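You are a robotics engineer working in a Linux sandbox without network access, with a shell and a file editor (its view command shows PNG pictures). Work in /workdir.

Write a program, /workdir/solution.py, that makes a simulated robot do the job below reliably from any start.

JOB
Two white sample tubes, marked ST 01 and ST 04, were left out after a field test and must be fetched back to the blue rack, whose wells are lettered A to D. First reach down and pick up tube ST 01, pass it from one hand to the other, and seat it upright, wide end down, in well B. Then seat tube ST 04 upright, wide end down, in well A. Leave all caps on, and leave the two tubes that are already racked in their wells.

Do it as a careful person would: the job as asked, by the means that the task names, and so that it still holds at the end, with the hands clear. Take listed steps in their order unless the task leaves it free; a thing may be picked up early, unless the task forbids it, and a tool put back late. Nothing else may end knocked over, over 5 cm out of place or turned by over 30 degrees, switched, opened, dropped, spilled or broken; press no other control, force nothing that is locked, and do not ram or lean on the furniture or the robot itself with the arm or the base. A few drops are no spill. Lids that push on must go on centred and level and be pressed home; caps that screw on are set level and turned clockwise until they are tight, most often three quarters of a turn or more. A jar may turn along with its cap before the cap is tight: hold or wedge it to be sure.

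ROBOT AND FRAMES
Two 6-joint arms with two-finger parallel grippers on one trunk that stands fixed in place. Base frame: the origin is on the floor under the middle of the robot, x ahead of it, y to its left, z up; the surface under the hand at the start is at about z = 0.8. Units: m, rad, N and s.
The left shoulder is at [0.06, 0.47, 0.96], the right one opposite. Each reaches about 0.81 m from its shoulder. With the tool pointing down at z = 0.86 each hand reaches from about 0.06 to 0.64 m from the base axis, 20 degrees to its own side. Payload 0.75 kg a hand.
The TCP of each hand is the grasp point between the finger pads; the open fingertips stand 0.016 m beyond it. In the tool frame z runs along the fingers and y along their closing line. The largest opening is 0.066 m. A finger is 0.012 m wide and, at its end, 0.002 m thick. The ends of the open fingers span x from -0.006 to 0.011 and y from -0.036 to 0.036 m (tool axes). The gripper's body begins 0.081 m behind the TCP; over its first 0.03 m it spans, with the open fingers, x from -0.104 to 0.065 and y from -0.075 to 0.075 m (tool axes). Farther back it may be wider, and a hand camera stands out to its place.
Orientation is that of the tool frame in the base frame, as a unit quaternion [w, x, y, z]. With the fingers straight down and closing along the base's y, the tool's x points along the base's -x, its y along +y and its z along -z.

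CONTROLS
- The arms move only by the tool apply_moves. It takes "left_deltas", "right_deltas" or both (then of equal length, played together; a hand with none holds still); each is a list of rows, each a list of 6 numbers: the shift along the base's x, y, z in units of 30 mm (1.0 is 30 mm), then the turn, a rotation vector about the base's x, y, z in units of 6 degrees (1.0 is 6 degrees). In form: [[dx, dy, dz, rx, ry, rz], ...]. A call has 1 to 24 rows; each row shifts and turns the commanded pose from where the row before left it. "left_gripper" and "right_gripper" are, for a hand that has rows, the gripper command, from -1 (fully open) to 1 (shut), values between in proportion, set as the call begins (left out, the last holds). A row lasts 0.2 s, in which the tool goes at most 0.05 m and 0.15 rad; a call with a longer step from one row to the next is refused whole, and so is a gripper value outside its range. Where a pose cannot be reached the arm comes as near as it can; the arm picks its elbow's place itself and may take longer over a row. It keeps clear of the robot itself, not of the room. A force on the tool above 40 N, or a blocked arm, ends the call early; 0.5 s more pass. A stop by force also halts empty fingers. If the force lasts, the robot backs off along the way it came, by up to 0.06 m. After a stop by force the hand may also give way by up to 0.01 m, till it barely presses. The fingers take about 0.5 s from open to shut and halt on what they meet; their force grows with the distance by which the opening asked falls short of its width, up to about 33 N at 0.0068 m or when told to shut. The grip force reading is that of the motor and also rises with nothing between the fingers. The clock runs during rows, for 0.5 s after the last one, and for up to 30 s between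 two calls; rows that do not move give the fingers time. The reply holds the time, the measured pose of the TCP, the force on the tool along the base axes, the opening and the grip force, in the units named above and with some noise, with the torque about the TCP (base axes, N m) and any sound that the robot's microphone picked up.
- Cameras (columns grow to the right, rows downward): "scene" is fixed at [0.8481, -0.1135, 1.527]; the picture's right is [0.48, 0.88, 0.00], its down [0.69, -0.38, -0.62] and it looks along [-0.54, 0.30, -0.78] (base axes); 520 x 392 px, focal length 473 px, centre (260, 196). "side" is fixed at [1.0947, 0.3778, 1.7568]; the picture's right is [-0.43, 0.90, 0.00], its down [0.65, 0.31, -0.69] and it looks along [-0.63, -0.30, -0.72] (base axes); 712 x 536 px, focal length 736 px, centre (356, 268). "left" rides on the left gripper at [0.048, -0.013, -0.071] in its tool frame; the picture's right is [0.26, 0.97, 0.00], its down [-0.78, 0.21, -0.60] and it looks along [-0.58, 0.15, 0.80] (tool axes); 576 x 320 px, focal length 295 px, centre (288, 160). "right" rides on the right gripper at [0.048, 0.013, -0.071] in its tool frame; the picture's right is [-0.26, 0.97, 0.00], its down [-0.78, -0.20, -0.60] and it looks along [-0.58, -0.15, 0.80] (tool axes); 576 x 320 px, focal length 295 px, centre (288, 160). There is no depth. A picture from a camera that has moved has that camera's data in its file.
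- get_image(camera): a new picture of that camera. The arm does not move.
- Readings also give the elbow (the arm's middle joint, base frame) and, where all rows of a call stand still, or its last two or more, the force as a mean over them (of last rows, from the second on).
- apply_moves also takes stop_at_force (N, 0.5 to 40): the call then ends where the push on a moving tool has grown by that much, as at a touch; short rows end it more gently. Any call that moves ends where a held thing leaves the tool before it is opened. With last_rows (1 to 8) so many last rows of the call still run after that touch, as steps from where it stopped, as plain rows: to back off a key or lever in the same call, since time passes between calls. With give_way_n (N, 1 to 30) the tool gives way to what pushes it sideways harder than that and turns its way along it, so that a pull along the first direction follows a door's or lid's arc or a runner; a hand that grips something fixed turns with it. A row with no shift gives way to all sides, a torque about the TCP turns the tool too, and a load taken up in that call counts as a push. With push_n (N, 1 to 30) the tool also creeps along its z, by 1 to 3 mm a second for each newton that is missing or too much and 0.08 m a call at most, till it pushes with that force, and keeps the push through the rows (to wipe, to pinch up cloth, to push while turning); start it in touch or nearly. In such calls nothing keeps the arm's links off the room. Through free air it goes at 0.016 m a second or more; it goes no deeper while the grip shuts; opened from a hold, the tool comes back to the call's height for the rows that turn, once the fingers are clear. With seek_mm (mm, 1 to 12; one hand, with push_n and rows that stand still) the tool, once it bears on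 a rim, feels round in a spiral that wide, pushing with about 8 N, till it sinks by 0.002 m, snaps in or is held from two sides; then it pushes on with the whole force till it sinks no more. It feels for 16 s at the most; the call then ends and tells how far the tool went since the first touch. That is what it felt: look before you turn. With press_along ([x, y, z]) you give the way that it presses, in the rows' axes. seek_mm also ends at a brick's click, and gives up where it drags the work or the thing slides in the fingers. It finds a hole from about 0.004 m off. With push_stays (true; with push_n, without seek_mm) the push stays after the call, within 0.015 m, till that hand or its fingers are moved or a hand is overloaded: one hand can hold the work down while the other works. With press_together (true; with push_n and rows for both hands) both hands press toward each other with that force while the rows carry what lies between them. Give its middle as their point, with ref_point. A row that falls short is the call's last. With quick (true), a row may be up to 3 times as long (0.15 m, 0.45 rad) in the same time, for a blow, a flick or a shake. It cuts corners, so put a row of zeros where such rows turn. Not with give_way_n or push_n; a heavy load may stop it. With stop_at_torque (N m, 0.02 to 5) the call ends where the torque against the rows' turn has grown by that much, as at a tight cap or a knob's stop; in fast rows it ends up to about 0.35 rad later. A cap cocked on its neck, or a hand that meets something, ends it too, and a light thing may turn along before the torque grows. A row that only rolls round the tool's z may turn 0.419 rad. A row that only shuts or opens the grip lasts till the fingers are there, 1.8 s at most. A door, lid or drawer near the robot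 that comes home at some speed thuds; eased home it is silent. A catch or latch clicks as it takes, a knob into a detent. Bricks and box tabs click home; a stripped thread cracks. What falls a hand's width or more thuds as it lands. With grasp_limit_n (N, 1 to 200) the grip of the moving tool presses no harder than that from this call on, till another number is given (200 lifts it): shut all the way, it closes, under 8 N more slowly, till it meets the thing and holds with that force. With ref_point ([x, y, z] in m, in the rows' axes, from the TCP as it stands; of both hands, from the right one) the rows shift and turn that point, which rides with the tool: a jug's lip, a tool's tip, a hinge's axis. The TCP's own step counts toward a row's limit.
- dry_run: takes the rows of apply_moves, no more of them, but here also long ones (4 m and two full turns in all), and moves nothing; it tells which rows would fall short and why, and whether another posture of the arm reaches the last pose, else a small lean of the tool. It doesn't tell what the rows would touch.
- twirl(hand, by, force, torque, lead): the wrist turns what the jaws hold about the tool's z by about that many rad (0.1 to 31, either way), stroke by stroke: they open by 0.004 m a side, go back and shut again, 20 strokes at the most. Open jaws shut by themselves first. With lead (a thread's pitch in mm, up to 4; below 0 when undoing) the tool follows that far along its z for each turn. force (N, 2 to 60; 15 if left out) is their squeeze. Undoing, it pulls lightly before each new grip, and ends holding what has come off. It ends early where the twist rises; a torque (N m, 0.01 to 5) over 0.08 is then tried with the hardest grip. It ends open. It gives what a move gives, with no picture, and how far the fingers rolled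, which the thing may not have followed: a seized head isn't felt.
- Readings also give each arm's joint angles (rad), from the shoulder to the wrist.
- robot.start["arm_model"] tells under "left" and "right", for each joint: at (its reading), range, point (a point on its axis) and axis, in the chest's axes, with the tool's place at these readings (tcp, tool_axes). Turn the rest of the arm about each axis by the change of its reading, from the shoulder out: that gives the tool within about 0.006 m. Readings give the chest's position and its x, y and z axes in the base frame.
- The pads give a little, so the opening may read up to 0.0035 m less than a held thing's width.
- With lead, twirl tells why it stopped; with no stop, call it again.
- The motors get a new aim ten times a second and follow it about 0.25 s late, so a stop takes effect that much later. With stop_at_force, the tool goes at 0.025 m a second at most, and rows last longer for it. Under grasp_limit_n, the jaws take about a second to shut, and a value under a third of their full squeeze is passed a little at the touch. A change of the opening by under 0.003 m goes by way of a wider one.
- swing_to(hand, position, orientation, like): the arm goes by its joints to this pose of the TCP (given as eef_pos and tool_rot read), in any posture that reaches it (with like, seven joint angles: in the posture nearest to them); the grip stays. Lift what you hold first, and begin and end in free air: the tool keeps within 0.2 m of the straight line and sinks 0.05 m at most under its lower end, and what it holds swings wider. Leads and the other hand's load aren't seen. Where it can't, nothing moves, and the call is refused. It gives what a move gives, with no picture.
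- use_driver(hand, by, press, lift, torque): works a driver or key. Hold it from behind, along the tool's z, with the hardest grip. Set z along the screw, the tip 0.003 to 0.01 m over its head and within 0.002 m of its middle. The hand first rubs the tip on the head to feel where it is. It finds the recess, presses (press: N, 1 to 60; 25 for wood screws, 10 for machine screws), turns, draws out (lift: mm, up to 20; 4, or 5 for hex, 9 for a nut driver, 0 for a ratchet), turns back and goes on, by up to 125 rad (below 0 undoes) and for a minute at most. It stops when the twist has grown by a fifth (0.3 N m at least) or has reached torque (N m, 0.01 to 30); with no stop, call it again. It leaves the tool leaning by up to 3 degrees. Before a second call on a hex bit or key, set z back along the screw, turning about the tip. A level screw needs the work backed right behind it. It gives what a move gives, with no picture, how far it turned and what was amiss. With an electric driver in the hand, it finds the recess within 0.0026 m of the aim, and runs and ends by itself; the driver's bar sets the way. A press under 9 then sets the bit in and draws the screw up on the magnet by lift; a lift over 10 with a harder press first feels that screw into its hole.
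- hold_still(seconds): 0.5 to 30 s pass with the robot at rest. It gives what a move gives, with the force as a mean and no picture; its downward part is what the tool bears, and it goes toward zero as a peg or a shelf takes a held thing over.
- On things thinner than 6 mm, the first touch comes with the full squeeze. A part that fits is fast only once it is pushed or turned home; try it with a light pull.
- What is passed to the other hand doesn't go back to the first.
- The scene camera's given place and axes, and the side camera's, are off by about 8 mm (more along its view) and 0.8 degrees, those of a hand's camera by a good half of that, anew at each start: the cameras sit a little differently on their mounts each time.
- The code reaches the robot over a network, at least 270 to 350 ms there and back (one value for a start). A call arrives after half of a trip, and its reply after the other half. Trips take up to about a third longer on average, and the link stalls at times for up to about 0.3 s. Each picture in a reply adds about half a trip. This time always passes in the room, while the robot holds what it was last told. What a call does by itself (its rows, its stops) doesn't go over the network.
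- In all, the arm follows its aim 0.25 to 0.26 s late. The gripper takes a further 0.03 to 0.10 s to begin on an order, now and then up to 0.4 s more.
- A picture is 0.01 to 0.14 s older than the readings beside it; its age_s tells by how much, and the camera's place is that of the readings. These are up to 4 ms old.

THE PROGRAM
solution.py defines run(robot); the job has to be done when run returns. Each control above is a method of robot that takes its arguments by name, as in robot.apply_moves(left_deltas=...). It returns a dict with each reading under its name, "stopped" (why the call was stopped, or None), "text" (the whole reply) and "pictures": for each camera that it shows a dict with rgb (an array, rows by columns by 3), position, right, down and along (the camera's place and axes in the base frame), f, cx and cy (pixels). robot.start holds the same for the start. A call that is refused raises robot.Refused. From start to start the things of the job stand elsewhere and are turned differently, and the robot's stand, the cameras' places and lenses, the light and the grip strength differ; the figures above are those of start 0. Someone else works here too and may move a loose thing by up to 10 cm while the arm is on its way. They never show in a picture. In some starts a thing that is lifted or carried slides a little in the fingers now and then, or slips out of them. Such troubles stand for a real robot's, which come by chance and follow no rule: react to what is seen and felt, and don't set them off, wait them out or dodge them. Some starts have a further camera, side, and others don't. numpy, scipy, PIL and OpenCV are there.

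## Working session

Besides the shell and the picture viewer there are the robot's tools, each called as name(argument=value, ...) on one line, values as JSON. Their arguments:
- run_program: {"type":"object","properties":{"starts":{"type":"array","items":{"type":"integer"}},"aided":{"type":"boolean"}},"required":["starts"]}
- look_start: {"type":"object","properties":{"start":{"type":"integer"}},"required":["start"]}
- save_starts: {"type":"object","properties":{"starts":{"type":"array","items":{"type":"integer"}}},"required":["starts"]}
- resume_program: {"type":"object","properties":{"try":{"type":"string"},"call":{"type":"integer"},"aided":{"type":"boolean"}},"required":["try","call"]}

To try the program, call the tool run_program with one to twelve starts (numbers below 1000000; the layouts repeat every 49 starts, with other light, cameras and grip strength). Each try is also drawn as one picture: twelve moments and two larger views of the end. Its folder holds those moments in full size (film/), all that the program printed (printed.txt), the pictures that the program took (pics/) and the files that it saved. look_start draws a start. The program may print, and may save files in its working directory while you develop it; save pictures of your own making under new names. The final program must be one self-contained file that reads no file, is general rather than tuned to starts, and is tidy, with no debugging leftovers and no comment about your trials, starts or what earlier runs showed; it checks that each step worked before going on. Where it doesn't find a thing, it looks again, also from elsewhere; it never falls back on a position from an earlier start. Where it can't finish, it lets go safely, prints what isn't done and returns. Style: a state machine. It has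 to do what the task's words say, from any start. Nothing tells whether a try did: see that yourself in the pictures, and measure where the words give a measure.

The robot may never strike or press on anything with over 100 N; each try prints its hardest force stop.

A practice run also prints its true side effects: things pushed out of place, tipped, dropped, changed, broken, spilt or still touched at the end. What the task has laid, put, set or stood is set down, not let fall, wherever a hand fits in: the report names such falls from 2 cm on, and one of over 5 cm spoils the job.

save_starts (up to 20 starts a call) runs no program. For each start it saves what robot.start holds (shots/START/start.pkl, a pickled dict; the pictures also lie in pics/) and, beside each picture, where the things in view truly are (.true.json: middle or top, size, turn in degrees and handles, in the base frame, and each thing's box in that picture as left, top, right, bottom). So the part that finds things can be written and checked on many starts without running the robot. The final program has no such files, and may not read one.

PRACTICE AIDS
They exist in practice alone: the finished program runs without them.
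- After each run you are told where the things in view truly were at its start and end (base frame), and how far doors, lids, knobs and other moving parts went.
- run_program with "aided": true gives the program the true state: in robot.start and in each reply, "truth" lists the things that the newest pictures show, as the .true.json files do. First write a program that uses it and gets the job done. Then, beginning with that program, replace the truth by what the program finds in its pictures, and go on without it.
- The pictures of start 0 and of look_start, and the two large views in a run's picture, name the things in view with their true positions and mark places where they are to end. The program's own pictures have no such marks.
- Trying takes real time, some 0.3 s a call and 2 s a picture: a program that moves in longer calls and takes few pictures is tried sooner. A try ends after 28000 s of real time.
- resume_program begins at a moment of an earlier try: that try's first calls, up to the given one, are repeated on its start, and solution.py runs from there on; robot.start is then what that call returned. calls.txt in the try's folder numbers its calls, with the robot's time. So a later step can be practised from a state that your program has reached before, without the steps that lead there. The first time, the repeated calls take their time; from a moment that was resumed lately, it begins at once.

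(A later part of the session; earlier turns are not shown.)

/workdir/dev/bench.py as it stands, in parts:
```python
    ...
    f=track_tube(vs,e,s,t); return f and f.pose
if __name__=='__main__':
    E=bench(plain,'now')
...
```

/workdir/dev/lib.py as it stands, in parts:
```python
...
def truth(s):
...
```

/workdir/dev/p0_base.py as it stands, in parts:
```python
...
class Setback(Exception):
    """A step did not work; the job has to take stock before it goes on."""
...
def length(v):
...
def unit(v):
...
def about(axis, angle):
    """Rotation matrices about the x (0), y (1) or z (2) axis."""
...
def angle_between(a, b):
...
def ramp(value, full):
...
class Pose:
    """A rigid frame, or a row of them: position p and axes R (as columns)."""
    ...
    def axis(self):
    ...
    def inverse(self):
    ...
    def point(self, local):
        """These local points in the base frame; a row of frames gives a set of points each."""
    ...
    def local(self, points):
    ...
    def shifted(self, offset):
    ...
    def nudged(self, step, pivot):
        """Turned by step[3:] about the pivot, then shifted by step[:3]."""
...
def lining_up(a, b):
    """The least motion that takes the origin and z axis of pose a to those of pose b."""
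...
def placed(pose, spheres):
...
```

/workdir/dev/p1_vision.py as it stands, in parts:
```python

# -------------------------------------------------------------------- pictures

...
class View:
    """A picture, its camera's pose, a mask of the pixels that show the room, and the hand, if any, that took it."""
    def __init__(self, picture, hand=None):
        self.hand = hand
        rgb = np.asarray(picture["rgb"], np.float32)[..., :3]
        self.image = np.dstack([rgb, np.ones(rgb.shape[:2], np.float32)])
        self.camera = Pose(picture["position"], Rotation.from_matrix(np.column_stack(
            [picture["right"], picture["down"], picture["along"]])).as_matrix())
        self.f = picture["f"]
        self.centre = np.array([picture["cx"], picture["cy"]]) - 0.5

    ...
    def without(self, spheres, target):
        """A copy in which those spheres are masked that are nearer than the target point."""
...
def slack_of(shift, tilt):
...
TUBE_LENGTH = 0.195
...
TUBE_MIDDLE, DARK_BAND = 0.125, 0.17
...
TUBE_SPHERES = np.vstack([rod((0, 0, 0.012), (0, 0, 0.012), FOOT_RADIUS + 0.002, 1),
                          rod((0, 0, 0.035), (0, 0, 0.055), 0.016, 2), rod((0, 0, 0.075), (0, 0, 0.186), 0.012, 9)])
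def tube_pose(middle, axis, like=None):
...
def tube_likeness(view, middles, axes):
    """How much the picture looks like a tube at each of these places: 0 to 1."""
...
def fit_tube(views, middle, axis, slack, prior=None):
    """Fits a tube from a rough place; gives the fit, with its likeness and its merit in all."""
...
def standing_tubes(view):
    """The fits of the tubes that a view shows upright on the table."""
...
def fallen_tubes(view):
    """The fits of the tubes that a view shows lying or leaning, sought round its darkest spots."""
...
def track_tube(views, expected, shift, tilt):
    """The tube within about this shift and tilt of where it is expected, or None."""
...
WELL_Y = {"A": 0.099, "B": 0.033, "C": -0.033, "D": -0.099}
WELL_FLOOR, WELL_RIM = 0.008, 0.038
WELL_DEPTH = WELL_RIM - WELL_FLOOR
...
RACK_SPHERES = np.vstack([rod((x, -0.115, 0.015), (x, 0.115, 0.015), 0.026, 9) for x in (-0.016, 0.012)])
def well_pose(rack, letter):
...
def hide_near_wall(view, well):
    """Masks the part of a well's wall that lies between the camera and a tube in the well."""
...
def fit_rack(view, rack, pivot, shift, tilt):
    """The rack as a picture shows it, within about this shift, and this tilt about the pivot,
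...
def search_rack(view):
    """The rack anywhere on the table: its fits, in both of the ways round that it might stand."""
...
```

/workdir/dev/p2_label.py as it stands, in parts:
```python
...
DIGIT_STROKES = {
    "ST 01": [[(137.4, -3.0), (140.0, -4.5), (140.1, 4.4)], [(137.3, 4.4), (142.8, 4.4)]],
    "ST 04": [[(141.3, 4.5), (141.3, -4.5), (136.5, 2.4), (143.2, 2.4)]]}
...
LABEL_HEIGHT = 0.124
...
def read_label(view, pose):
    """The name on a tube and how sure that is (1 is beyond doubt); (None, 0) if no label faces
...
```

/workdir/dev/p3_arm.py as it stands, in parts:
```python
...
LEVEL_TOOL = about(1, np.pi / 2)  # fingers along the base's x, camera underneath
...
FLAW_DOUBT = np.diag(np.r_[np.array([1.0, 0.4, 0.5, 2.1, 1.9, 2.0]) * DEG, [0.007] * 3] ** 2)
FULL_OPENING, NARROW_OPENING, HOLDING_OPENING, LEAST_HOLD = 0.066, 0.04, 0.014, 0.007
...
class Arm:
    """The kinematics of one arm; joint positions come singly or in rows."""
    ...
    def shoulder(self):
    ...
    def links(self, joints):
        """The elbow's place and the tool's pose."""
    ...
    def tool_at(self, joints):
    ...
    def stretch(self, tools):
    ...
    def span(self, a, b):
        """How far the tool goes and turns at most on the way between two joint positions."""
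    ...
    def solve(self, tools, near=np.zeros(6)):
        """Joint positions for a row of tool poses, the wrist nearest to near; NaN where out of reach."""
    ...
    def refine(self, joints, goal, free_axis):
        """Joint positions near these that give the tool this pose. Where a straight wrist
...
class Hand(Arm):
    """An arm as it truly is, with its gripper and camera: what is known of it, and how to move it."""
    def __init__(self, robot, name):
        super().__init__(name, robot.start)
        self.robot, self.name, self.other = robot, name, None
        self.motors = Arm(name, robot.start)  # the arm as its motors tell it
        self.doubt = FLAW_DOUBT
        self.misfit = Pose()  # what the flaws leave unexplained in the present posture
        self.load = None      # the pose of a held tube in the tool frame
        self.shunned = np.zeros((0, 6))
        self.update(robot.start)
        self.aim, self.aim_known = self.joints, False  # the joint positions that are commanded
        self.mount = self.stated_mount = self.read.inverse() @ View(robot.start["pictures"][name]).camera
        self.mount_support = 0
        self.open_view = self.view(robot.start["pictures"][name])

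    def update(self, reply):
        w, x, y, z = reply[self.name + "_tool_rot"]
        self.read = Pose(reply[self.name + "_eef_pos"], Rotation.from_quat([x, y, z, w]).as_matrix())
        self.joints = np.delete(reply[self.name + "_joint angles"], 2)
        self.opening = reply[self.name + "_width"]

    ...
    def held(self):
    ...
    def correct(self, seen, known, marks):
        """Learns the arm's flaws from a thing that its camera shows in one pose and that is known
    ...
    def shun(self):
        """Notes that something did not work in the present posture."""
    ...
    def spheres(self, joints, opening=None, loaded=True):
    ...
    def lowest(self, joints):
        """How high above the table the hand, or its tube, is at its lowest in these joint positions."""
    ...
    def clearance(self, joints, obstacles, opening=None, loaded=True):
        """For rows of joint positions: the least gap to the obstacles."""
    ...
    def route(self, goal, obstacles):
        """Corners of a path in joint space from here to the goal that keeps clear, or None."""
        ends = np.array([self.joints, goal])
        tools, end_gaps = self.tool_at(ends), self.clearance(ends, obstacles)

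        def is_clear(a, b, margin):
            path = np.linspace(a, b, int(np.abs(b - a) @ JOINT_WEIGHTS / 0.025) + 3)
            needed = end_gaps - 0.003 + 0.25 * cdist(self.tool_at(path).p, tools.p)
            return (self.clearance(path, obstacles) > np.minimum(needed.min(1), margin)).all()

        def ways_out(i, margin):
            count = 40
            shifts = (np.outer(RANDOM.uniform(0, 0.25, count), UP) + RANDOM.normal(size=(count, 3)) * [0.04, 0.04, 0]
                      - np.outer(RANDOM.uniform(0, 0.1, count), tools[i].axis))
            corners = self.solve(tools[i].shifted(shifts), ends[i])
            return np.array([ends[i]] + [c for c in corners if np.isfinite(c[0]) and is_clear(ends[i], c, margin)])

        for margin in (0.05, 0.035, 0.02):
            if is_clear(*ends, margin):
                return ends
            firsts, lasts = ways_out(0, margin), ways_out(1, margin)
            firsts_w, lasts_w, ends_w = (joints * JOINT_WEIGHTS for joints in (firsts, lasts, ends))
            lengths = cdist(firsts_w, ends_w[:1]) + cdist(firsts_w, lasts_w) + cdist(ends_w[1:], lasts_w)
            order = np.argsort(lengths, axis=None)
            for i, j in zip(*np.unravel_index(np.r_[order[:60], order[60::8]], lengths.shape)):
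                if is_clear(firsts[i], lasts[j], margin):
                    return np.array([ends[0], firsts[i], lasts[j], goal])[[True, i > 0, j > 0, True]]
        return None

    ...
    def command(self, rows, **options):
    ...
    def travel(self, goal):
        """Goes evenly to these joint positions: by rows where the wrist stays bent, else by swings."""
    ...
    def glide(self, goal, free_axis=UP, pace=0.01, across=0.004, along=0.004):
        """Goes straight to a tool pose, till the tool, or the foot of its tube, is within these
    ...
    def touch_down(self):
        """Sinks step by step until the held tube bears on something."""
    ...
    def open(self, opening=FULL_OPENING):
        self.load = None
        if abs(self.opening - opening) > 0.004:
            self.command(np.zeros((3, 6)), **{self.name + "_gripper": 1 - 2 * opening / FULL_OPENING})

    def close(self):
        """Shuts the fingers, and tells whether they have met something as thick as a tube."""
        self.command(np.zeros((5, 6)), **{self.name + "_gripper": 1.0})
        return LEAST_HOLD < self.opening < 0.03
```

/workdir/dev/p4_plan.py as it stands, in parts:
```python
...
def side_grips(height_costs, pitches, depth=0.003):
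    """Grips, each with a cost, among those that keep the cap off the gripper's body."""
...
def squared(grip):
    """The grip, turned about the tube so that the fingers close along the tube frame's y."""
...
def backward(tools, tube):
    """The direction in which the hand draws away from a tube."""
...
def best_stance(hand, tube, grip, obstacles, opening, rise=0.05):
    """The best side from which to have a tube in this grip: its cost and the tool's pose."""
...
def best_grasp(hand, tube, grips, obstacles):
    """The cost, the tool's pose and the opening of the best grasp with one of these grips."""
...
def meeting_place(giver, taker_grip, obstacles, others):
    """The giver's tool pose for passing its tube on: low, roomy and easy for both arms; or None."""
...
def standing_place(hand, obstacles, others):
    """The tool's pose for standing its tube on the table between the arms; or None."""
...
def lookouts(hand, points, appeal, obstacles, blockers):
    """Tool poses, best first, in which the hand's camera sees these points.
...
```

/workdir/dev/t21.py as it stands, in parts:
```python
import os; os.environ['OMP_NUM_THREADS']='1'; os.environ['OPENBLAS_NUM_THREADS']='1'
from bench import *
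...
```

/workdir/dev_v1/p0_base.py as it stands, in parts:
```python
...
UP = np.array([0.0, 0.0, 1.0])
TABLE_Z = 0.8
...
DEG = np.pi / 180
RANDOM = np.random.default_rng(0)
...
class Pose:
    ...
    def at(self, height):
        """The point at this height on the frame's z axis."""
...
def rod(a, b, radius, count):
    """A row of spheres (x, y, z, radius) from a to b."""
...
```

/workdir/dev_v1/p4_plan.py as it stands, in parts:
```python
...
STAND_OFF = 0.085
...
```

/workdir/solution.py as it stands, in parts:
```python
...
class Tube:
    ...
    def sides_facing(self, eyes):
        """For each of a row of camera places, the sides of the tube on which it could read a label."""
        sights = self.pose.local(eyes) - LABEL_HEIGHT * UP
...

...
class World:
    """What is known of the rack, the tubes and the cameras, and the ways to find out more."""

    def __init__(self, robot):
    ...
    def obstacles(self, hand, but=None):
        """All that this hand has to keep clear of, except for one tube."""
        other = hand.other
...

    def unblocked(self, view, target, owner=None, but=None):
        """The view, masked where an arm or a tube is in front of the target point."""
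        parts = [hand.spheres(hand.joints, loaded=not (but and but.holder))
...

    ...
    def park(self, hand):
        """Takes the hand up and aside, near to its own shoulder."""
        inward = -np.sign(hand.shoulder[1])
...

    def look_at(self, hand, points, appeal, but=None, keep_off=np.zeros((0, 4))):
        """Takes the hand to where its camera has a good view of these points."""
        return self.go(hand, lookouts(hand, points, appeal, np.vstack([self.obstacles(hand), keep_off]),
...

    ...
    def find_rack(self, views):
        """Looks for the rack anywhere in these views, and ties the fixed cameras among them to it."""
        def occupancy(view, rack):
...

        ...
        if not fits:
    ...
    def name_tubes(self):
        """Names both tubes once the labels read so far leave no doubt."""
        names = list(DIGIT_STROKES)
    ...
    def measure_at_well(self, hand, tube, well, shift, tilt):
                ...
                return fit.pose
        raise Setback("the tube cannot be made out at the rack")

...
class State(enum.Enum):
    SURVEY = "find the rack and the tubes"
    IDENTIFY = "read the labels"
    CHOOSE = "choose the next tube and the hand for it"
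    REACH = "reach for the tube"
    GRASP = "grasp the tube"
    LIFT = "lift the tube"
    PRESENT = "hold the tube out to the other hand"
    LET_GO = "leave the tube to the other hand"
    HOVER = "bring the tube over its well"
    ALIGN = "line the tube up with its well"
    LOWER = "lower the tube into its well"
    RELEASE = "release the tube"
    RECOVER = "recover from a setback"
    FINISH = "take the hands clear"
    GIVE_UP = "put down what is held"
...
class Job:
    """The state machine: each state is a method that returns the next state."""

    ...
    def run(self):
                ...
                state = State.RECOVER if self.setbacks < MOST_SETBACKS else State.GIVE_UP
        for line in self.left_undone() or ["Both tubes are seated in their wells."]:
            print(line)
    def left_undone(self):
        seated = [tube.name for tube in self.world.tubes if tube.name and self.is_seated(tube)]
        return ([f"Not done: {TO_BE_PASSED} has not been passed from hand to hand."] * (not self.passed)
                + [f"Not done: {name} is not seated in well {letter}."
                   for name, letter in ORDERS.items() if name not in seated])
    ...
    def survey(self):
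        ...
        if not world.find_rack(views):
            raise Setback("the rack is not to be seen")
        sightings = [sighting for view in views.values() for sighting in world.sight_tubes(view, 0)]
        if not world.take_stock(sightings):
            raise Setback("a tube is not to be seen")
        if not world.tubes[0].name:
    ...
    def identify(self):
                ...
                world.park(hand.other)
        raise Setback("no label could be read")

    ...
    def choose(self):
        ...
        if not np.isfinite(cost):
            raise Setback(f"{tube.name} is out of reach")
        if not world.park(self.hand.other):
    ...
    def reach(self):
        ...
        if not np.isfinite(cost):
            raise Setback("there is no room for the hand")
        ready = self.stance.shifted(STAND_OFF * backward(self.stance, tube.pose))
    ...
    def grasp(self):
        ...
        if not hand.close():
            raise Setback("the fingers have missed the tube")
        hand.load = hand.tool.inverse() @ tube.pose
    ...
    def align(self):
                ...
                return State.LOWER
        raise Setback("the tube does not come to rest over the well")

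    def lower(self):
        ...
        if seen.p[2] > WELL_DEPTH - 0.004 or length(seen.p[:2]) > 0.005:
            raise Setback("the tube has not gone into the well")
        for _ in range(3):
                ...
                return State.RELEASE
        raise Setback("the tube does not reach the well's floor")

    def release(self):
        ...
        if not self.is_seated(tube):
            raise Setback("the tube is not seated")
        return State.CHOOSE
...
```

```bash
cd /workdir/dev; cat > p5_world.py <<'E'

# -------------------------------------------------------------------- the world

SIDES = about(2, np.arange(0, 360, 10) * DEG)[..., 0]
TRUNK_SPHERES = rod((0, 0, 0.85), (0, 0, 1.5), 0.05, 12)
TUBE_TOPS = TUBE_LENGTH + WELL_FLOOR
TUBE_MARKS = np.outer([0.06, 0.18], UP)
RACK_MARKS = np.array([(0, 0.1, 0.03), (0, -0.1, 0.03), (0.03, 0, 0)])
FAR_OFF = np.array([0, 0, -100])
SEARCH_PATCHES = [np.array([x, y, TABLE_Z]) for x in (0.36, 0.62) for y in (-0.26, 0, 0.26, 0.48)]


class Tube:
    """A tube: where it is, what it is called and what has been done with it."""

    def __init__(self):
        self.resting, self.holder, self.lost = Pose(), None, True
        self.name, self.receiver, self.set_down = None, None, False
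        self.votes = dict.fromkeys(DIGIT_STROKES, 0.0)
        self.sides_seen = np.zeros(len(SIDES), bool)

    @property
    def pose(self):
        return self.holder.held if self.holder else self.resting

    @property
    def middle(self):
        return self.pose.at(TUBE_MIDDLE)

    def sides_facing(self, eyes):
        """For each of a row of camera places, the sides of the tube on which it could read a label."""
        sights = self.pose.local(eyes) - LABEL_HEIGHT * UP
        return unit(sights * [1, 1, 0]) @ SIDES.T > np.cos(45 * DEG)

    def note_label(self, view, seen):
        reading = read_label(view, seen)
        if reading and reading[0]:
            self.votes[reading[0]] += reading[1]
        elif reading:
            self.sides_seen |= self.sides_facing(view.camera.p[None])[0]


class World:
    """What is known of the rack, the tubes and the cameras, and the ways to find out more."""

    def __init__(self, robot):
        self.robot = robot
        self.hands = left, right = Hand(robot, "left"), Hand(robot, "right")
        left.other, right.other = right, left
        self.fixed = {name: View(picture).camera for name, picture in sorted(robot.start["pictures"].items())
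                      if name not in ("left", "right")}
        self.rack = None
        self.tubes = [Tube(), Tube()]   # those that were left out
        self.racked = [Tube(), Tube()]  # those in wells C and D
        self.unsure = True              # whether something may stand where nothing is known

    def resting(self, but=None):
        """The tubes that are at a known place and in no hand."""
        return [tube for tube in self.tubes + self.racked if not (tube.lost or tube.holder or tube is but)]

    def lost(self):
        return [tube for tube in self.tubes if tube.lost]

    def well_holding(self, pose):
        """The letter of the well that the foot of a tube in this pose is in, if any."""
        for letter in WELL_Y if self.rack else "":
            foot = well_pose(self.rack, letter).local(pose.p)
            if length(foot[:2]) < 0.013 and -0.015 < foot[2] < WELL_DEPTH - 0.003:
                return letter
        return None

    # Pictures.

    def picture(self, camera):
        return self.robot.get_image(camera=camera)["pictures"][camera]

    def fixed_views(self):
        """New views of the fixed cameras, each taken only when it is asked for."""
        for name, camera in self.fixed.items():
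            view = View(self.picture(name))
            view.camera = camera
            yield view

    def hand_view(self, hand):
        return hand.view(self.picture(hand.name))

    def arm_spheres(self, view, but=None):
        return np.vstack([hand.spheres(hand.joints, loaded=not (but and but.holder is hand))
                          for hand in self.hands if hand is not view.hand])

    def unblocked(self, view, target, but=None):
        """The view, masked where an arm or a tube is in front of the target point."""
        parts = [placed(tube.pose, TUBE_SPHERES[1:]) for tube in self.resting(but)]
        return view.without(np.vstack([self.arm_spheres(view, but)] + parts), target)

    def view_of(self, view, tube):
        """The view, masked where something is in front of this tube."""
        view, letter = self.unblocked(view, tube.pose.at(0.15), tube), self.well_holding(tube.pose)
        if letter:
            hide_near_wall(view, well_pose(self.rack, letter))
        return view

    # What is in the way.

    def things(self, but=None):
        """Spheres that cover the table, the robot's trunk, the rack and the resting tubes."""
        table = [(0.45, 0, TABLE_Z + self.unsure * TUBE_TOPS - 1000, 1000)]
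        shoulders = [rod(hand.shoulder - 0.12 * UP, hand.shoulder, 0.075, 3) for hand in self.hands]
        tubes = [placed(tube.pose, TUBE_SPHERES) for tube in self.resting(but)]
        return np.vstack([table, TRUNK_SPHERES, *shoulders, *tubes] + (
            [placed(self.rack, RACK_SPHERES)] if self.rack else []))

    def obstacles(self, hand, but=None):
        """All that this hand has to keep clear of, except for one tube."""
        other = hand.other
        return np.vstack([self.things(but), rod(other.shoulder, other.links(other.joints)[0], 0.05, 6),
                          other.spheres(other.joints, loaded=not (but and but.holder))])

    def taken_places(self):
        return [tube.middle for tube in self.resting()] + [well_pose(self.rack, letter).p for letter in WELL_Y]

    # Going places.

    def go(self, hand, tools):
        """Takes the hand to the first of these tool poses to which there is a clear way."""
        for goal in hand.solve(tools):
            corners = hand.route(goal, self.obstacles(hand)) if np.isfinite(goal).all() else None
            if corners is not None:
                for start, end in zip(corners, corners[1:]):
                    self.walk(hand, start, end)
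                return True
        return False

    def walk(self, hand, start, end):
        """Goes between two joint positions, with a look before each stretch that passes low by a tube."""
        stops = np.linspace(start, end, int(hand.span(start, end)[0] / 0.1) + 2)
        for i in range(len(stops) - 1):
            if hand.lowest(stops[i + 1]) < TUBE_TOPS and any(
                    hand.clearance(stops[i + 1, None], placed(tube.pose, TUBE_SPHERES)) < 0.1
                    for tube in self.resting()):
                if i:
                    hand.travel(stops[i])
                self.watch()
        hand.travel(end)

    def bring(self, hand, tool):
        """Takes the hand to this tool pose, with the other one out of the way if need be."""
        tools = Pose(tool.p[None], tool.R)
        if not (self.go(hand, tools) or not hand.other.load and self.park(hand.other) and self.go(hand, tools)):
            raise Setback(f"there is no clear way for the {hand.name} hand")

    def park(self, hand):
        """Takes the hand up and aside, near to its own shoulder."""
        inward = -np.sign(hand.shoulder[1])
        tools = Pose(hand.shoulder + [[0.3, 0.08 * inward, 0.17], [0.28, 0, 0.22], [0.3, 0, 0.29]],
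                     about(2, 15 * DEG * inward) @ about(1, 60 * DEG) @ LEVEL_TOOL)
        return length(hand.tool.p - tools.p).min() < 0.04 or self.go(hand, tools)

    def withdraw(self, hand):
        """Draws a hand straight up to above the tubes, or else back, where that way is clear."""
        rise = max(TUBE_TOPS + 0.035 - hand.lowest(hand.joints), 0) * UP
        back = STAND_OFF * backward(hand.tool, Pose())
        for shift in (rise, rise / 2, rise / 4) if hand.load else (rise, rise + back, rise / 2 + back, back):
            path = hand.solve(hand.tool.shifted(np.linspace(0 * shift, shift, 12)), hand.joints)
            if np.isfinite(path).all():
                gaps = hand.clearance(path, self.obstacles(hand))
                if gaps.min() > min(gaps[0], 0.02) - 0.005 and (hand.load or gaps[-1] > 0.025):
                    hand.glide(hand.tool.shifted(shift), across=0.008, along=0.008)
                    return

    def look_at(self, hand, points, appeal, but=None, keep_off=np.zeros((0, 4))):
        """Takes the hand to where its camera has a good view of these points."""
        blockers = self.obstacles(hand, but)
        return self.go(hand, lookouts(hand, points, appeal, np.vstack([self.obstacles(hand), keep_off]),
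                                      blockers[blockers[:, 2] > TABLE_Z + 0.05]))

    # Finding things anywhere.

    def survey(self):
        """Finds the rack and each tube that no hand holds."""
        for tube in self.tubes:
            if tube.holder and not tube.holder.load:
                tube.resting, tube.holder = self.settled(Pose((*tube.holder.tool.p[:2], TABLE_Z))), None
            tube.lost = not tube.holder
        self.unsure, rack_found = True, False
        for views in self.survey_views():
            rack_found = rack_found or self.find_rack(views)
            if rack_found and self.find_tubes(views):
                self.unsure = False
                return
        raise Setback("a tube is not to be seen" if rack_found else "the rack is not to be seen")

    def survey_views(self):
        """Sets of views: as things are, with the hands aside, and with a hand over each part of the table."""
        yield list(self.fixed_views())
        for hand in self.hands:
            self.park(hand)
        yield list(self.fixed_views())
        for patch in sorted(SEARCH_PATCHES, key=lambda patch: min(length(patch - t.middle) for t in self.lost())):
            hand = min(self.hands, key=lambda hand: bool(hand.load) + length(hand.shoulder - patch))
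            points = patch + np.vstack([0.12 * SIDES[::6], 0.12 * UP])
            if self.park(hand.other) and self.look_at(hand, points, lambda eyes: 3 * unit(eyes - patch)[:, 2]):
                yield [*self.fixed_views(), self.glance(hand)]

    def find_rack(self, views):
        """Looks for the rack anywhere in these views, and ties the fixed cameras among them to it."""
        def fits_order(view, rack):
            middles = np.array([well_pose(rack, letter).at(TUBE_MIDDLE) for letter in WELL_Y])
            return tube_likeness(view, middles, np.tile(rack.axis, (4, 1))) @ [-1, -1, 1, 1]

        fits = [(view, fit) for view in views for fit in search_rack(view.without(self.arm_spheres(view), FAR_OFF))]
        heading = self.rack.R[:, 0] if self.rack else sum(
            fit.pose.R[:, 0] * (fit.found + 30 * fits_order(view, fit.pose)) for view, fit in fits)
        fits = [fit for _, fit in fits if fit.pose.R[:, 0] @ heading > 0]
        if not fits:
            return False
        leader = max(fits, key=lambda fit: fit.found).pose
        poses = [fit.pose for fit in fits if length(fit.pose.p - leader.p) < 0.06]
        x, y, _ = np.mean([pose.p for pose in poses], 0)
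        forward = np.mean([pose.R[:, 0] for pose in poses], 0)
        letters = [self.well_holding(tube.resting) for tube in self.tubes] + ["C", "D"]
        self.rack = Pose((x, y, TABLE_Z), about(2, np.arctan2(forward[1], forward[0])))
        for tube, letter in zip(self.tubes + self.racked, letters):
            if letter:
                tube.resting = well_pose(self.rack, letter)
        for tube in self.racked:
            tube.lost = False
        for name, view in zip(self.fixed, views):
            if self.tie_to_rack(view, view.camera.p, 0.012, 0.5 * DEG):
                self.fixed[name] = view.camera
        return True

    def find_tubes(self, views):
        """Looks for the lost tubes: where they were, standing elsewhere, and fallen. Tells whether all are found."""
        for tube in self.lost():
            tube.lost = not any(self.stays(view, tube) for view in views)
        if self.lost():
            fits = [fit for view in views for fit in standing_tubes(view.without(self.arm_spheres(view), FAR_OFF))]
            while self.lost() and self.claim(fits):
                pass
        while self.lost() and self.claim(
                [fit for view in views for fit in fallen_tubes(self.unblocked(view, FAR_OFF))]):
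            pass
        return not self.lost()

    def claim(self, fits):
        """Takes the best sighting that is of no known tube for the lost tube that was nearest to it."""
        def gap(fit, pose):
            return length(fit.pose.at(TUBE_MIDDLE) - pose.at(TUBE_MIDDLE))

        fits = [fit for fit in fits if all(gap(fit, tube.pose) > 0.035 for tube in self.resting())]
        if fits:
            best = max(fits, key=lambda fit: fit.merit + 0.2 * sum(gap(fit, other.pose) < 0.03 for other in fits))
            tube = min(self.lost(), key=lambda tube: gap(best, tube.pose))
            tube.resting, tube.lost = self.settled(best.pose), False
        return bool(fits)

    def settled(self, pose):
        """A tube that is seen upright in a well stands on the well's floor."""
        letter = self.well_holding(pose)
        return well_pose(self.rack, letter) if letter and pose.axis[2] > 0.99 else pose

    # Finding things near where they are expected.

    def stays(self, view, tube):
        """Whether a view shows a tube in its place; None if too much of that is hidden."""
        view = self.view_of(view, tube)
        if view.look(tube.pose.at(np.linspace(0.05, 0.19, 15)))[1].mean() < 0.8:
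            return None
        return bool(fit_tube([view], tube.middle, tube.pose.axis, slack_of(0.004, DEG), tube.pose).merit > 1.0)

    def watch(self):
        """Makes sure, as far as the fixed cameras show it, that no tube and the rack have not been moved."""
        doubts = {tube: None for tube in self.resting(self.racked[1])}
        for view in self.fixed_views():
            for tube in list(doubts):
                verdict = self.stays(view, tube)
                if verdict:
                    del doubts[tube]
                elif verdict is False:
                    doubts[tube] = False
            if not doubts:
                return
        if False in doubts.values():
            raise Setback("something is no longer in its place")

    def tie_to_rack(self, view, pivot, shift, tilt):
        """Corrects a view's camera by where it shows the rack; tells whether it does."""
        fit = fit_rack(self.unblocked(view, self.rack.p), self.rack, pivot, shift, tilt)
        if fit:
            if view.hand:
                view.hand.correct(fit.pose, self.rack, RACK_MARKS)
            view.camera, view.tied = self.rack @ fit.pose.inverse() @ view.camera, True
        return bool(fit)

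    def glance(self, hand):
        """A hand's view; both are corrected by the rack where that is well in the picture."""
        view = self.hand_view(hand)
        if self.rack and view.look(np.array([well_pose(self.rack, letter).p for letter in WELL_Y]))[1].sum() > 1:
            self.tie_to_rack(view, view.camera.p, 0.012, 2.5 * DEG)
        return view

    def spot(self, views, tube, shift, tilt):
        """Where these views show a tube: near its expected place or else farther off. None if they do not."""
        views = [self.view_of(view, tube) for view in views]
        for wider in (1, 2.5):
            fit = track_tube(views, tube.pose, wider * shift, wider * tilt)
            if fit:
                middle = fit.pose.at(TUBE_MIDDLE)
                if all(length(middle - other.middle) > min(length(middle - tube.middle), 0.04)
                       for other in self.resting(tube)):
                    return fit.pose
        return None

    def sight(self, view, tube, shift, tilt):
        """Learns from a view of a tube its label and the flaws of the hand that took it. Tells whether it is there."""
        seen = self.spot([view], tube, shift, tilt)
        if seen and not tube.name:
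            tube.note_label(self.view_of(view, tube), seen)
        if seen and view.hand:
            view.hand.correct(seen, tube.pose, TUBE_MARKS)
            view.camera = view.hand.tool @ view.hand.mount
        return bool(seen)

    def read_labels(self, view):
        for tube in self.tubes:
            if view.look(tube.pose.at(LABEL_HEIGHT)[None])[1].all():
                self.sight(view, tube, *((0.015, 3 * DEG) if view.hand else (0.004, 0.5 * DEG)))

    def name_tubes(self):
        """Names both tubes once the labels read so far leave no doubt."""
        names = list(DIGIT_STROKES)
        first, second = (tube.votes[names[0]] - tube.votes[names[1]] for tube in self.tubes)
        if abs(first - second) >= 1:
            for tube, name in zip(self.tubes, names if first > second else names[::-1]):
                tube.name = name
        return self.tubes[0].name is not None

    def check_grip(self, tube):
        """Notes it if a fixed camera shows that a held tube has slid or turned markedly in the fingers."""
        for view in self.fixed_views():
            seen = self.spot([view], tube, 0.012, 5 * DEG)
            if seen:
                if length(seen.at(TUBE_MARKS[:, 2]) - tube.pose.at(TUBE_MARKS[:, 2])).max() > 0.018:
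                    tube.holder.load = tube.holder.tool.inverse() @ seen
                return

    def measure_at_rack(self, tube, observer, shift, tilt):
        """Finds a tube relative to the rack, from as many cameras as agree on it."""
        close_up = self.glance(observer)
        views = [close_up] * close_up.tied + [
            view for view in self.fixed_views()
            if self.tie_to_rack(view, self.rack.p, (0.005, 0.005, 0.002), np.array([0.2, 0.2, 1.5]) * DEG)]
        for count in range(len(views), 0, -1):
            for chosen in itertools.combinations(views, count):
                seen = (count > 1 or close_up in chosen) and self.spot(chosen, tube, shift, tilt)
                if seen:
                    return seen
        raise Setback("the tube cannot be made out at the rack")
E
cat > p6_job.py <<'E'

# ---------------------------------------------------------------------- the job

ORDERS = {"ST 01": "B", "ST 04": "A"}
TO_BE_PASSED = "ST 01"
PITCHES = (8, 15, 22, 29, 36)
GIVING_GRIPS = side_grips({0.155: 0, 0.097: 1}, PITCHES[:4])
TAKING_GRIPS = side_grips({0.097: 0, 0.082: 0.8, 0.155: 0}, PITCHES[:4])
SEATING_GRIPS = side_grips({0.125: 0, 0.105: 0.2, 0.145: 0.2}, PITCHES)
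LYING_GRIPS = side_grips({0.125: 0, 0.105: 0.2, 0.145: 0.2}, (0, 10, 20, 30), depth=-0.007)
MOST_FRESH_STARTS = 20


class State(enum.Enum):
    SURVEY = "find the rack and the tubes"
    IDENTIFY = "read the labels"
    CHOOSE = "choose the next tube and the hand for it"
    REACH = "reach for the tube"
    GRASP = "grasp the tube"
    LIFT = "lift the tube"
    PRESENT = "hold the tube out to the other hand"
    LET_GO = "leave the tube to the other hand"
    HOVER = "bring the tube over its well"
    OBSERVE = "bring the free hand's camera to the well"
    ALIGN = "line the tube up with its well"
    LOWER = "lower the tube into its well"
    RELEASE = "release the tube"
    PUT_DOWN = "stand the tube on the table"
    DRAW_BACK = "draw the hands back for a fresh start"
    FINISH = "take the hands clear"
    GIVE_UP = "let go safely"
    DONE = "done"


class Job:
    """The state machine: each state is a method that returns the next state."""

    def __init__(self, robot):
        self.world = World(robot)
        self.failures = Setback, robot.Refused
        self.tube = self.hand = None  # the tube whose turn it is, and the hand that is to grasp it
        self.grips = []               # the grips that it may use, with their costs
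        self.stance = None            # the tool pose that it is bound for
        self.after_lift = None        # the state that is due while the tube is held
        self.fresh_starts = 0

    def run(self):
        state = State.SURVEY
        while state is not State.DONE:
            try:
                state = getattr(self, state.name.lower())()
            except self.failures as failure:
                print(f"Could not {state.value}: {failure}")
                for hand in self.world.hands:
                    hand.shun()
                state = State.DRAW_BACK
        for line in self.left_undone() or ["Both tubes are seated in their wells."]:
            print(line)

    def left_undone(self):
        tubes = self.world.tubes
        lines = [f"Not done: {name} is not seated in well {letter}." for name, letter in ORDERS.items()
                 if not any(tube.name == name and self.is_seated(tube) for tube in tubes)]
        if not any(tube.name == TO_BE_PASSED and tube.receiver for tube in tubes):
            lines.append(f"Not done: {TO_BE_PASSED} has not been passed from hand to hand.")
        return lines + [f"Not done: the {hand.name} hand found no safe place to put its tube down."
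                        for hand in self.world.hands if hand.load]

    @property
    def well(self):
        return well_pose(self.world.rack, ORDERS[self.tube.name])

    def is_seated(self, tube):
        return (tube.set_down and not tube.lost and self.world.well_holding(tube.pose) == ORDERS[tube.name]
                and tube.pose.p[2] < TABLE_Z + WELL_FLOOR + 0.007 and tube.pose.axis[2] > np.cos(4 * DEG))

    # Taking stock.

    def survey(self):
        self.world.survey()
        return State.CHOOSE if self.world.tubes[0].name else State.IDENTIFY

    def identify(self):
        world = self.world
        for view in itertools.chain(world.fixed_views(), map(world.glance, world.hands)):
            world.read_labels(view)
        for attempt in range(12):
            if world.name_tubes():
                return State.CHOOSE
            tube = min(world.tubes, key=lambda tube: tube.sides_seen.sum() + 8 * RANDOM.random())
            if tube.sides_seen.all():
                tube.sides_seen[:] = False
            hands = sorted(world.hands, key=lambda hand: length(hand.shoulder - tube.middle))
            hand = hands[int(attempt % 3 == 2 and length(hands[1].shoulder - tube.middle) < 0.75)]

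            def appeal(eyes):
                steepness = np.abs(unit(eyes - tube.middle) @ tube.pose.axis)
                return (0.25 * (tube.sides_facing(eyes) & ~tube.sides_seen).sum(1)
                        - 20 * np.maximum(length(eyes - tube.middle) / np.sqrt(1 - steepness ** 2) - 0.4, 0))

            if world.look_at(hand, tube.pose.at(np.linspace(0.05, 0.19, 5)), appeal, tube):
                world.watch()
                world.read_labels(world.glance(hand))
            else:
                world.park(hand.other)
        raise Setback("no label could be read")

    def seatable(self, hand, grips):
        """These grips, with what it costs this hand to seat the tube in each added."""
        things = self.world.things(self.tube)
        return [(grip, cost + best_stance(hand, self.well, grip, things, NARROW_OPENING, 0.07)[0])
                for grip, cost in grips]

    def taking_grips(self, taker, giver_grip):
        return self.seatable(taker, [(grip, cost) for grip, cost in TAKING_GRIPS
                                     if abs(grip.p[2] - giver_grip.p[2]) > 0.045])

    def ways(self, hand):
        """What this hand could do with the tube: the state that would follow the lift, and the grips for that."""
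        tube = self.tube
        if tube.pose.axis[2] > 0.97:
            if tube.receiver is hand or not (tube.receiver or tube.name == TO_BE_PASSED):
                yield State.HOVER, self.seatable(hand, SEATING_GRIPS)
            if tube.receiver is not hand:
                yield State.PRESENT, [(grip, cost + 4 + min(more for _, more in self.taking_grips(hand.other, grip)))
                                      for grip, cost in GIVING_GRIPS]
        surcharge = 25 + 3 * (tube.receiver is hand.other)
        yield State.PUT_DOWN, ([(grip, cost + surcharge) for grip, cost in SEATING_GRIPS]
                               + [(grip, cost + surcharge + 1) for grip, cost in LYING_GRIPS])

    def choose(self):
        world = self.world
        if self.tube and self.tube.holder:
            return self.after_lift
        waiting = [tube for name in ORDERS for tube in world.tubes if tube.name == name and not self.is_seated(tube)]
        if not waiting:
            return State.FINISH
        self.tube = tube = waiting[0]
        cost, self.hand, self.after_lift, self.grips = min(
            ((best_grasp(hand, tube.pose, grips, world.things(tube))[0], hand, state, grips)
             for hand in world.hands for state, grips in self.ways(hand)), key=lambda plan: plan[0])
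        if not np.isfinite(cost):
            raise Setback(f"{tube.name} is out of reach")
        if not world.park(self.hand.other) and world.park(self.hand):
            world.park(self.hand.other)
        return State.REACH

    # Grasping, from the table or from the other hand.

    def reach(self):
        world, hand, tube = self.world, self.hand, self.tube
        _, self.stance, opening = best_grasp(hand, tube.pose, self.grips, world.obstacles(hand, tube))
        if not self.stance:
            raise Setback("there is no room for the hand")
        ready = self.stance.shifted(STAND_OFF * backward(self.stance, tube.pose))
        if not tube.holder:
            overhead = np.r_[ready.p[:2], TABLE_Z + 0.3]
            if world.look_at(hand, tube.pose.at(np.linspace(0.02, 0.19, 5)),
                             lambda eyes: -12 * length(eyes - overhead), tube):
                world.watch()
                if not world.sight(world.glance(hand), tube, 0.015, 3 * DEG):
                    raise Setback("the hand's camera does not show the tube")
        hand.open(opening)
        world.bring(hand, ready)
        return State.GRASP

    def grasp(self):
        world, hand, tube = self.world, self.hand, self.tube
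        back, sighted = backward(self.stance, tube.pose), False
        if not tube.holder:
            world.watch()
        for gap, shift, tilt in ((0.042, 0.012, 3 * DEG), (0, 0.005, 1.5 * DEG), (0, 0.003, DEG)):
            if world.sight(world.hand_view(hand), tube, shift if sighted else 0.012, tilt):
                sighted = True
            elif gap or sighted:
                world.watch()
            else:
                raise Setback("the hand's camera does not show the tube")
            hand.glide(self.stance.shifted(gap * back), tube.pose.axis, across=0.004 if gap else 0.002)
        if not hand.close():
            raise Setback("the fingers have missed the tube")
        hand.load = hand.tool.inverse() @ tube.pose
        giver, tube.holder, tube.set_down = tube.holder, hand, False
        if giver:
            giver.load, tube.receiver, self.after_lift = None, hand, State.HOVER
        return State.LET_GO if giver else State.LIFT

    def lift(self):
        self.hand.glide(self.hand.tool.shifted(0.05 * UP))
        self.world.check_grip(self.tube)
        return self.after_lift

    def present(self):
        world, giver = self.world, self.tube.holder
        self.hand, self.grips = giver.other, self.taking_grips(giver.other, giver.load.inverse())
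        grip, cost = min(self.grips, key=lambda option: option[1], default=(None, np.inf))
        tool = np.isfinite(cost) and meeting_place(giver, grip, world.things(), world.taken_places())
        if not tool:
            return State.PUT_DOWN
        world.park(self.hand)
        world.bring(giver, tool)
        world.check_grip(self.tube)
        return State.REACH

    def let_go(self):
        giver = self.hand.other
        giver.open()
        giver.glide(giver.tool.shifted(STAND_OFF * backward(giver.tool, self.tube.pose)))
        return State.HOVER

    # Seating.

    def hover(self):
        world, hand, well = self.world, self.tube.holder, self.well
        world.check_grip(self.tube)
        cost, self.stance = best_stance(hand, well, hand.load.inverse(), world.things(), NARROW_OPENING, 0.07)
        if not np.isfinite(cost):
            return State.PUT_DOWN
        aside = sum(unit((well.p - tube.pose.p) * [1, 1, 0]) for tube in world.resting()
                    if length(well.p - tube.pose.p) < 0.1)
        world.bring(hand, self.stance.shifted(0.075 * UP + 0.02 * aside))
        return State.OBSERVE

    def observe(self):
        world, hand, well = self.world, self.tube.holder, self.well
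        fixed_sight = unit(next(iter(world.fixed.values())).p - well.p)

        def appeal(eyes):
            sights = eyes - well.at(WELL_DEPTH)
            return (2 * ramp(angle_between(sights, fixed_sight), 60 * DEG) - 14 * length(sights)
                    - 3 * np.abs(unit(sights)[:, 2] - 0.65))

        points = np.vstack([well.point(0.03 * SIDES[::9] + WELL_DEPTH * UP), world.rack.point([[0, 0, WELL_RIM]]),
                            well.at(np.array([0.05, 0.09, 0.13, 0.17]))])
        ahead = hand.solve(self.stance.shifted(np.outer([0, STAND_OFF], backward(self.stance, well))))
        for _ in range(3):
            if not world.look_at(hand.other, points, appeal, self.tube, hand.spheres(ahead).reshape(-1, 4)):
                break
            view = world.glance(hand.other)
            if view.tied and view.look(points[:6])[1].all():
                break
            hand.other.shun()
        return State.ALIGN

    def measure(self, shift, tilt):
        """Notes how the tube is seen to lie in the hand; gives its pose in its well's frame."""
        hand = self.tube.holder
        seen = self.world.measure_at_rack(self.tube, hand.other, shift, tilt)
        hand.load = hand.tool.inverse() @ seen
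        return self.well.inverse() @ seen

    def steer(self, height, **options):
        """Moves the tube upright onto its well's axis, its foot so high above the floor. Tells whether it got down."""
        hand, goal = self.tube.holder, self.well.shifted(height * UP)
        hand.glide(lining_up(hand.held, goal) @ hand.tool, **options)
        return hand.held.p[2] < goal.p[2] + 0.004

    def align(self):
        self.measure(0.012, 3 * DEG)
        self.steer(WELL_DEPTH + 0.022)
        self.measure(0.006, 1.5 * DEG)
        for attempt in range(6):
            self.steer(WELL_DEPTH + 0.007, across=0.0008, along=0.003)
            seen = self.measure(0.004, 1.5 * DEG)
            if length(seen.p[:2]) < 0.0013 + 0.0002 * attempt and angle_between(seen.axis, UP) < 2 * DEG:
                return State.LOWER
        raise Setback("the tube does not come to rest over the well")

    def lower(self):
        for height in (WELL_DEPTH + 0.001, WELL_DEPTH - 0.005, WELL_DEPTH - 0.011):
            if not self.steer(height, pace=0.003, across=0.0015, along=0.003):
                break
        seen = self.measure(0.004, 1.5 * DEG)
        if seen.p[2] > WELL_DEPTH - 0.004 or length(seen.p[:2]) > 0.006:
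            raise Setback("the tube has not gone into the well")
        for _ in range(3):
            self.steer(-0.001, pace=0.004, across=0.002, along=0.002)
            if self.measure(0.004, 1.5 * DEG).p[2] < 0.005:
                return State.RELEASE
        raise Setback("the tube does not reach the well's floor")

    def leave(self):
        """Opens the hand a little and draws it back from the tube, which stays where it is."""
        tube, hand = self.tube, self.tube.holder
        tube.resting, tube.holder = tube.pose, None
        hand.open(NARROW_OPENING)
        hand.glide(hand.tool.shifted(STAND_OFF * backward(hand.tool, Pose())))
        hand.open()

    def release(self):
        tube, observer = self.tube, self.tube.holder.other
        tube.set_down = True
        self.leave()
        tube.resting = self.world.measure_at_rack(tube, observer, 0.004, 2 * DEG)
        if not self.is_seated(tube):
            tube.set_down = False
            raise Setback("the tube is not seated")
        return State.CHOOSE

    # Starting afresh, and ending.

    def put_down(self):
        world, hand = self.world, self.tube.holder
        tool = standing_place(hand, world.things(), world.taken_places())
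        if not tool:
            raise Setback("there is no room on the table")
        world.bring(hand, tool.shifted(0.06 * UP))
        world.check_grip(self.tube)
        hand.glide(lining_up(hand.held, Pose((*hand.held.p[:2], TABLE_Z + 0.025))) @ hand.tool)
        hand.touch_down()
        self.leave()
        return State.DRAW_BACK

    def draw_back(self):
        for hand in sorted(self.world.hands, key=lambda hand: bool(hand.load)):
            hand.doubt = FLAW_DOUBT
            with contextlib.suppress(*self.failures):
                self.world.withdraw(hand)
                if not hand.load:
                    hand.open()
        self.fresh_starts += 1
        return State.SURVEY if self.fresh_starts < MOST_FRESH_STARTS else State.GIVE_UP

    def finish(self):
        for hand in self.world.hands * 2:
            self.world.park(hand)
        self.world.watch()
        return State.DONE

    def give_up(self):
        self.world.unsure = False
        for _ in range(3):
            with contextlib.suppress(*self.failures):
                if any(hand.load for hand in self.world.hands):
                    self.put_down()
            self.draw_back()
        return State.DONE


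def run(robot):
    Job(robot).run()
E
python - <<'E'
def sub(f,*pairs):
    s=open(f).read()
    for a,b in pairs:
        assert s.count(a)==1,(f,a,s.count(a))
        s=s.replace(a,b)
    open(f,'w').write(s)
sub('p1_vision.py',("        self.hand = hand\n","        self.hand, self.tied = hand, False\n"))
sub('p3_arm.py',
('''        self.load = None
        if abs(self.opening - opening) > 0.004:
            self.command(np.zeros((3, 6)), **{self.name + "_gripper": 1 - 2 * opening / FULL_OPENING})
''','''        self.load = None
        if opening != self.asked_opening:
            self.asked_opening = opening
            self.command(np.zeros((3, 6)), **{self.name + "_gripper": 1 - 2 * opening / FULL_OPENING})
'''),
('''        """Shuts the fingers, and tells whether they have met something as thick as a tube."""
        self.command(np.zeros((5, 6)), **{self.name + "_gripper": 1.0})
        return LEAST_HOLD < self.opening < 0.03
''','''        """Shuts the fingers. Tells whether they have met something as thick as a tube, and opens them again if not."""
        before, self.asked_opening = self.asked_opening, 0
        self.command(np.zeros((5, 6)), **{self.name + "_gripper": 1.0})
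        if LEAST_HOLD < self.opening < 0.025:
            return True
        self.open(before)
        return False
'''),
("        self.shunned = np.zeros((0, 6))\n","        self.shunned = np.zeros((0, 6))\n        self.asked_opening = FULL_OPENING\n"),
('''        tools, end_gaps = self.tool_at(ends), self.clearance(ends, obstacles)
''','''        tools, end_gaps = self.tool_at(ends), self.clearance(ends, obstacles)
        if end_gaps[1] < 0:
            return None
'''))
E
cat > fake.py <<'E'
# kinematic stand-in: no pictures, perfect perception; checks planning
import os; os.environ['OMP_NUM_THREADS']='1'; os.environ['OPENBLAS_NUM_THREADS']='1'
from lib import *
class Fake:
    class Refused(Exception): pass
    def __init__(s,n):
        s.start=start(n); s.arm={h:Arm(h,s.start) for h in('left','right')}; s.q={h:np.delete(s.start[h+'_joint angles'],2) for h in s.arm}; s.w={h:.066 for h in s.arm}; s.rows=0; s.maxdq=0
    def swing_to(s,hand,position,orientation,like):
        s.q[hand]=np.delete(like,2); s.rows+=8; return s.apply_moves()
    def apply_moves(s,**kw):
        r={'stopped':None,'text':''}
        for h,a in s.arm.items():
            if h+'_gripper' in kw: s.w[h]=max(.014,(1-kw[h+'_gripper'])*.033)
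            t=a.tool_at(s.q[h])
            for row in kw.get(h+'_deltas',[]):
                st=np.array(row)*np.repeat([.03,6*DEG],3); assert length(st[:3])<.05 and length(st[3:])<.15,st
                t=t.nudged(st,t.p); q=a.solve(Pose(t.p[None],t.R),s.q[h])[0]; s.rows+=1
                if not np.isfinite(q).all(): q=a.refine(s.q[h],t,UP)
                s.maxdq=max(s.maxdq,np.abs(q-s.q[h]).max()); s.q[h]=q
            t=a.tool_at(s.q[h]); x,y,z,w=Rotation.from_matrix(t.R).as_quat()
            r.update({h+'_eef_pos':t.p,h+'_tool_rot':[w,x,y,z],h+'_joint angles':np.insert(s.q[h],2,0),h+'_width':s.w[h]})
        return r
class FV:
    tied=True
    def look(s,p): return None,np.ones(len(p),bool)
def lying(x,y,yaw): return tube_pose(np.array([x,y,TABLE_Z+.014]),np.array([np.cos(yaw),np.sin(yaw),-.052]))
def trial(n,change=None,fail=()):
    Hand.shoulder_lead=lambda *a:0
    Hand.touch_down=lambda h: h.glide(h.tool.shifted((TABLE_Z-h.held.p[2])*UP))
    f=Fake(n); j=Job(f); w=j.world; w.rack,loose=truth(n); fail=list(fail)
    for t,(p,_),nm in zip(w.tubes,loose,ORDERS): t.resting=Pose(p); t.name=nm; t.lost=False
    note=change(w) if change else ''
    for t,l in zip(w.racked,'CD'): t.resting=well_pose(w.rack,l); t.lost=False
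    out=[]; cnt=[0]; w.unsure=False
    def watch(): cnt[0]+=1
    w.survey=lambda:None; w.watch=watch; w.hand_view=w.glance=lambda h:FV(); w.check_grip=lambda t:None
    def sight(v,t,s,_):
        if s==.003 and fail and fail[0]=='grasp'+'H'*bool(t.holder): fail.pop(0); raise Setback('test')
        return True
    def meas(t,o,s,_):
        if fail and fail[0]=='in' and t.holder and t.pose.p[2]<.83: fail.pop(0); raise Setback('test')
        return t.pose
    w.sight=sight; w.measure_at_rack=meas
    g=j.grasp
    def grasp():
        r=g(); h=j.hand; s=squared(h.load.inverse()); out.append('%s h%.0f p%.0f q3 %.0f q4 %.0f c%.0f z%.2f'%(h.name[0],s.p[2]*1000,np.arcsin(-s.R[2,2])/DEG,*(h.joints[3:5]/DEG),1000*h.clearance(h.joints[None],w.obstacles(h,j.tube),None,False)[0],h.tool.p[2])); return r
    j.grasp=grasp; rl=j.release
    def release():
        h=j.tube.holder; o=h.other; e=(o.tool@o.mount).p-j.well.p
        out.append('S q3 %.0f q4 %.0f c%.0f st%.2f obs az%.0f el%.0f d%.2f'%(*(h.joints[3:5]/DEG),1000*h.clearance(h.joints[None],w.things(),.04,False)[0],h.stretch(h.tool),np.arctan2(e[1],e[0])/DEG,np.arcsin(unit(e)[2])/DEG,length(e))); return rl()
    j.release=release
    import io; buf=io.StringIO(); T=time.time()
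    with contextlib.redirect_stdout(buf): j.run()
    L=buf.getvalue().strip().split('\n'); L=[l for l in dict.fromkeys(L) if not l.startswith('Both') and not l.endswith('test')]
    print(n,note,'%.0fs rows %d w%d dq %.2f fs%d'%(time.time()-T,f.rows,cnt[0],f.maxdq,j.fresh_starts),' | '.join(out),L or '',flush=True)
if __name__=='__main__':
    for n in eval(sys.argv[1]): trial(n)
E
python fake.py 'range(0,6)'
```

```text
0  6s rows 595 w24 dq 0.11 fs0 l h157 p22 q3 -5 q4 -23 c121 z0.96 | r h98 p29 q3 73 q4 58 c11 z0.95 | S q3 -66 q4 68 c24 st0.55 obs az88 el38 d0.32 | l h127 p22 q3 6 q4 -25 c98 z0.93 | S q3 78 q4 47 c38 st0.55 obs az-150 el49 d0.30 
1  5s rows 598 w20 dq 0.10 fs0 l h157 p22 q3 -7 q4 -14 c98 z0.96 | r h99 p22 q3 -77 q4 -31 c16 z1.02 | S q3 -77 q4 65 c23 st0.53 obs az90 el36 d0.33 | l h126 p29 q3 2 q4 -19 c111 z0.93 | S q3 67 q4 37 c36 st0.54 obs az-155 el45 d0.31 
2  10s rows 620 w22 dq 0.11 fs0 l h157 p15 q3 -6 q4 -28 c54 z0.96 | r h98 p29 q3 68 q4 70 c12 z0.96 | S q3 -66 q4 68 c24 st0.55 obs az168 el31 d0.35 | l h127 p22 q3 2 q4 -22 c96 z0.93 | S q3 78 q4 47 c38 st0.55 obs az-161 el48 d0.29 
3  5s rows 604 w23 dq 0.10 fs0 l h157 p22 q3 -1 q4 -13 c123 z0.96 | r h84 p22 q3 -3 q4 -20 c28 z0.98 | S q3 -75 q4 69 c24 st0.54 obs az92 el35 d0.34 | l h126 p36 q3 1 q4 -8 c111 z0.93 | S q3 47 q4 32 c34 st0.54 obs az-137 el45 d0.31 
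4  5s rows 585 w21 dq 0.09 fs0 l h157 p22 q3 -3 q4 -23 c99 z0.96 | r h84 p22 q3 2 q4 -21 c28 z0.94 | S q3 -73 q4 73 c24 st0.56 obs az88 el34 d0.34 | l h127 p22 q3 44 q4 109 c98 z0.93 | S q3 78 q4 47 c38 st0.55 obs az-172 el49 d0.29 
5  5s rows 660 w28 dq 0.11 fs0 l h157 p15 q3 -6 q4 -26 c68 z0.96 | r h99 p22 q3 -96 q4 -58 c17 z0.95 | S q3 -78 q4 58 c23 st0.55 obs az114 el43 d0.41 | l h128 p8 q3 -1 q4 -51 c73 z0.93 | S q3 -6 q4 -23 c25 st0.52 obs az-144 el42 d0.31 
```

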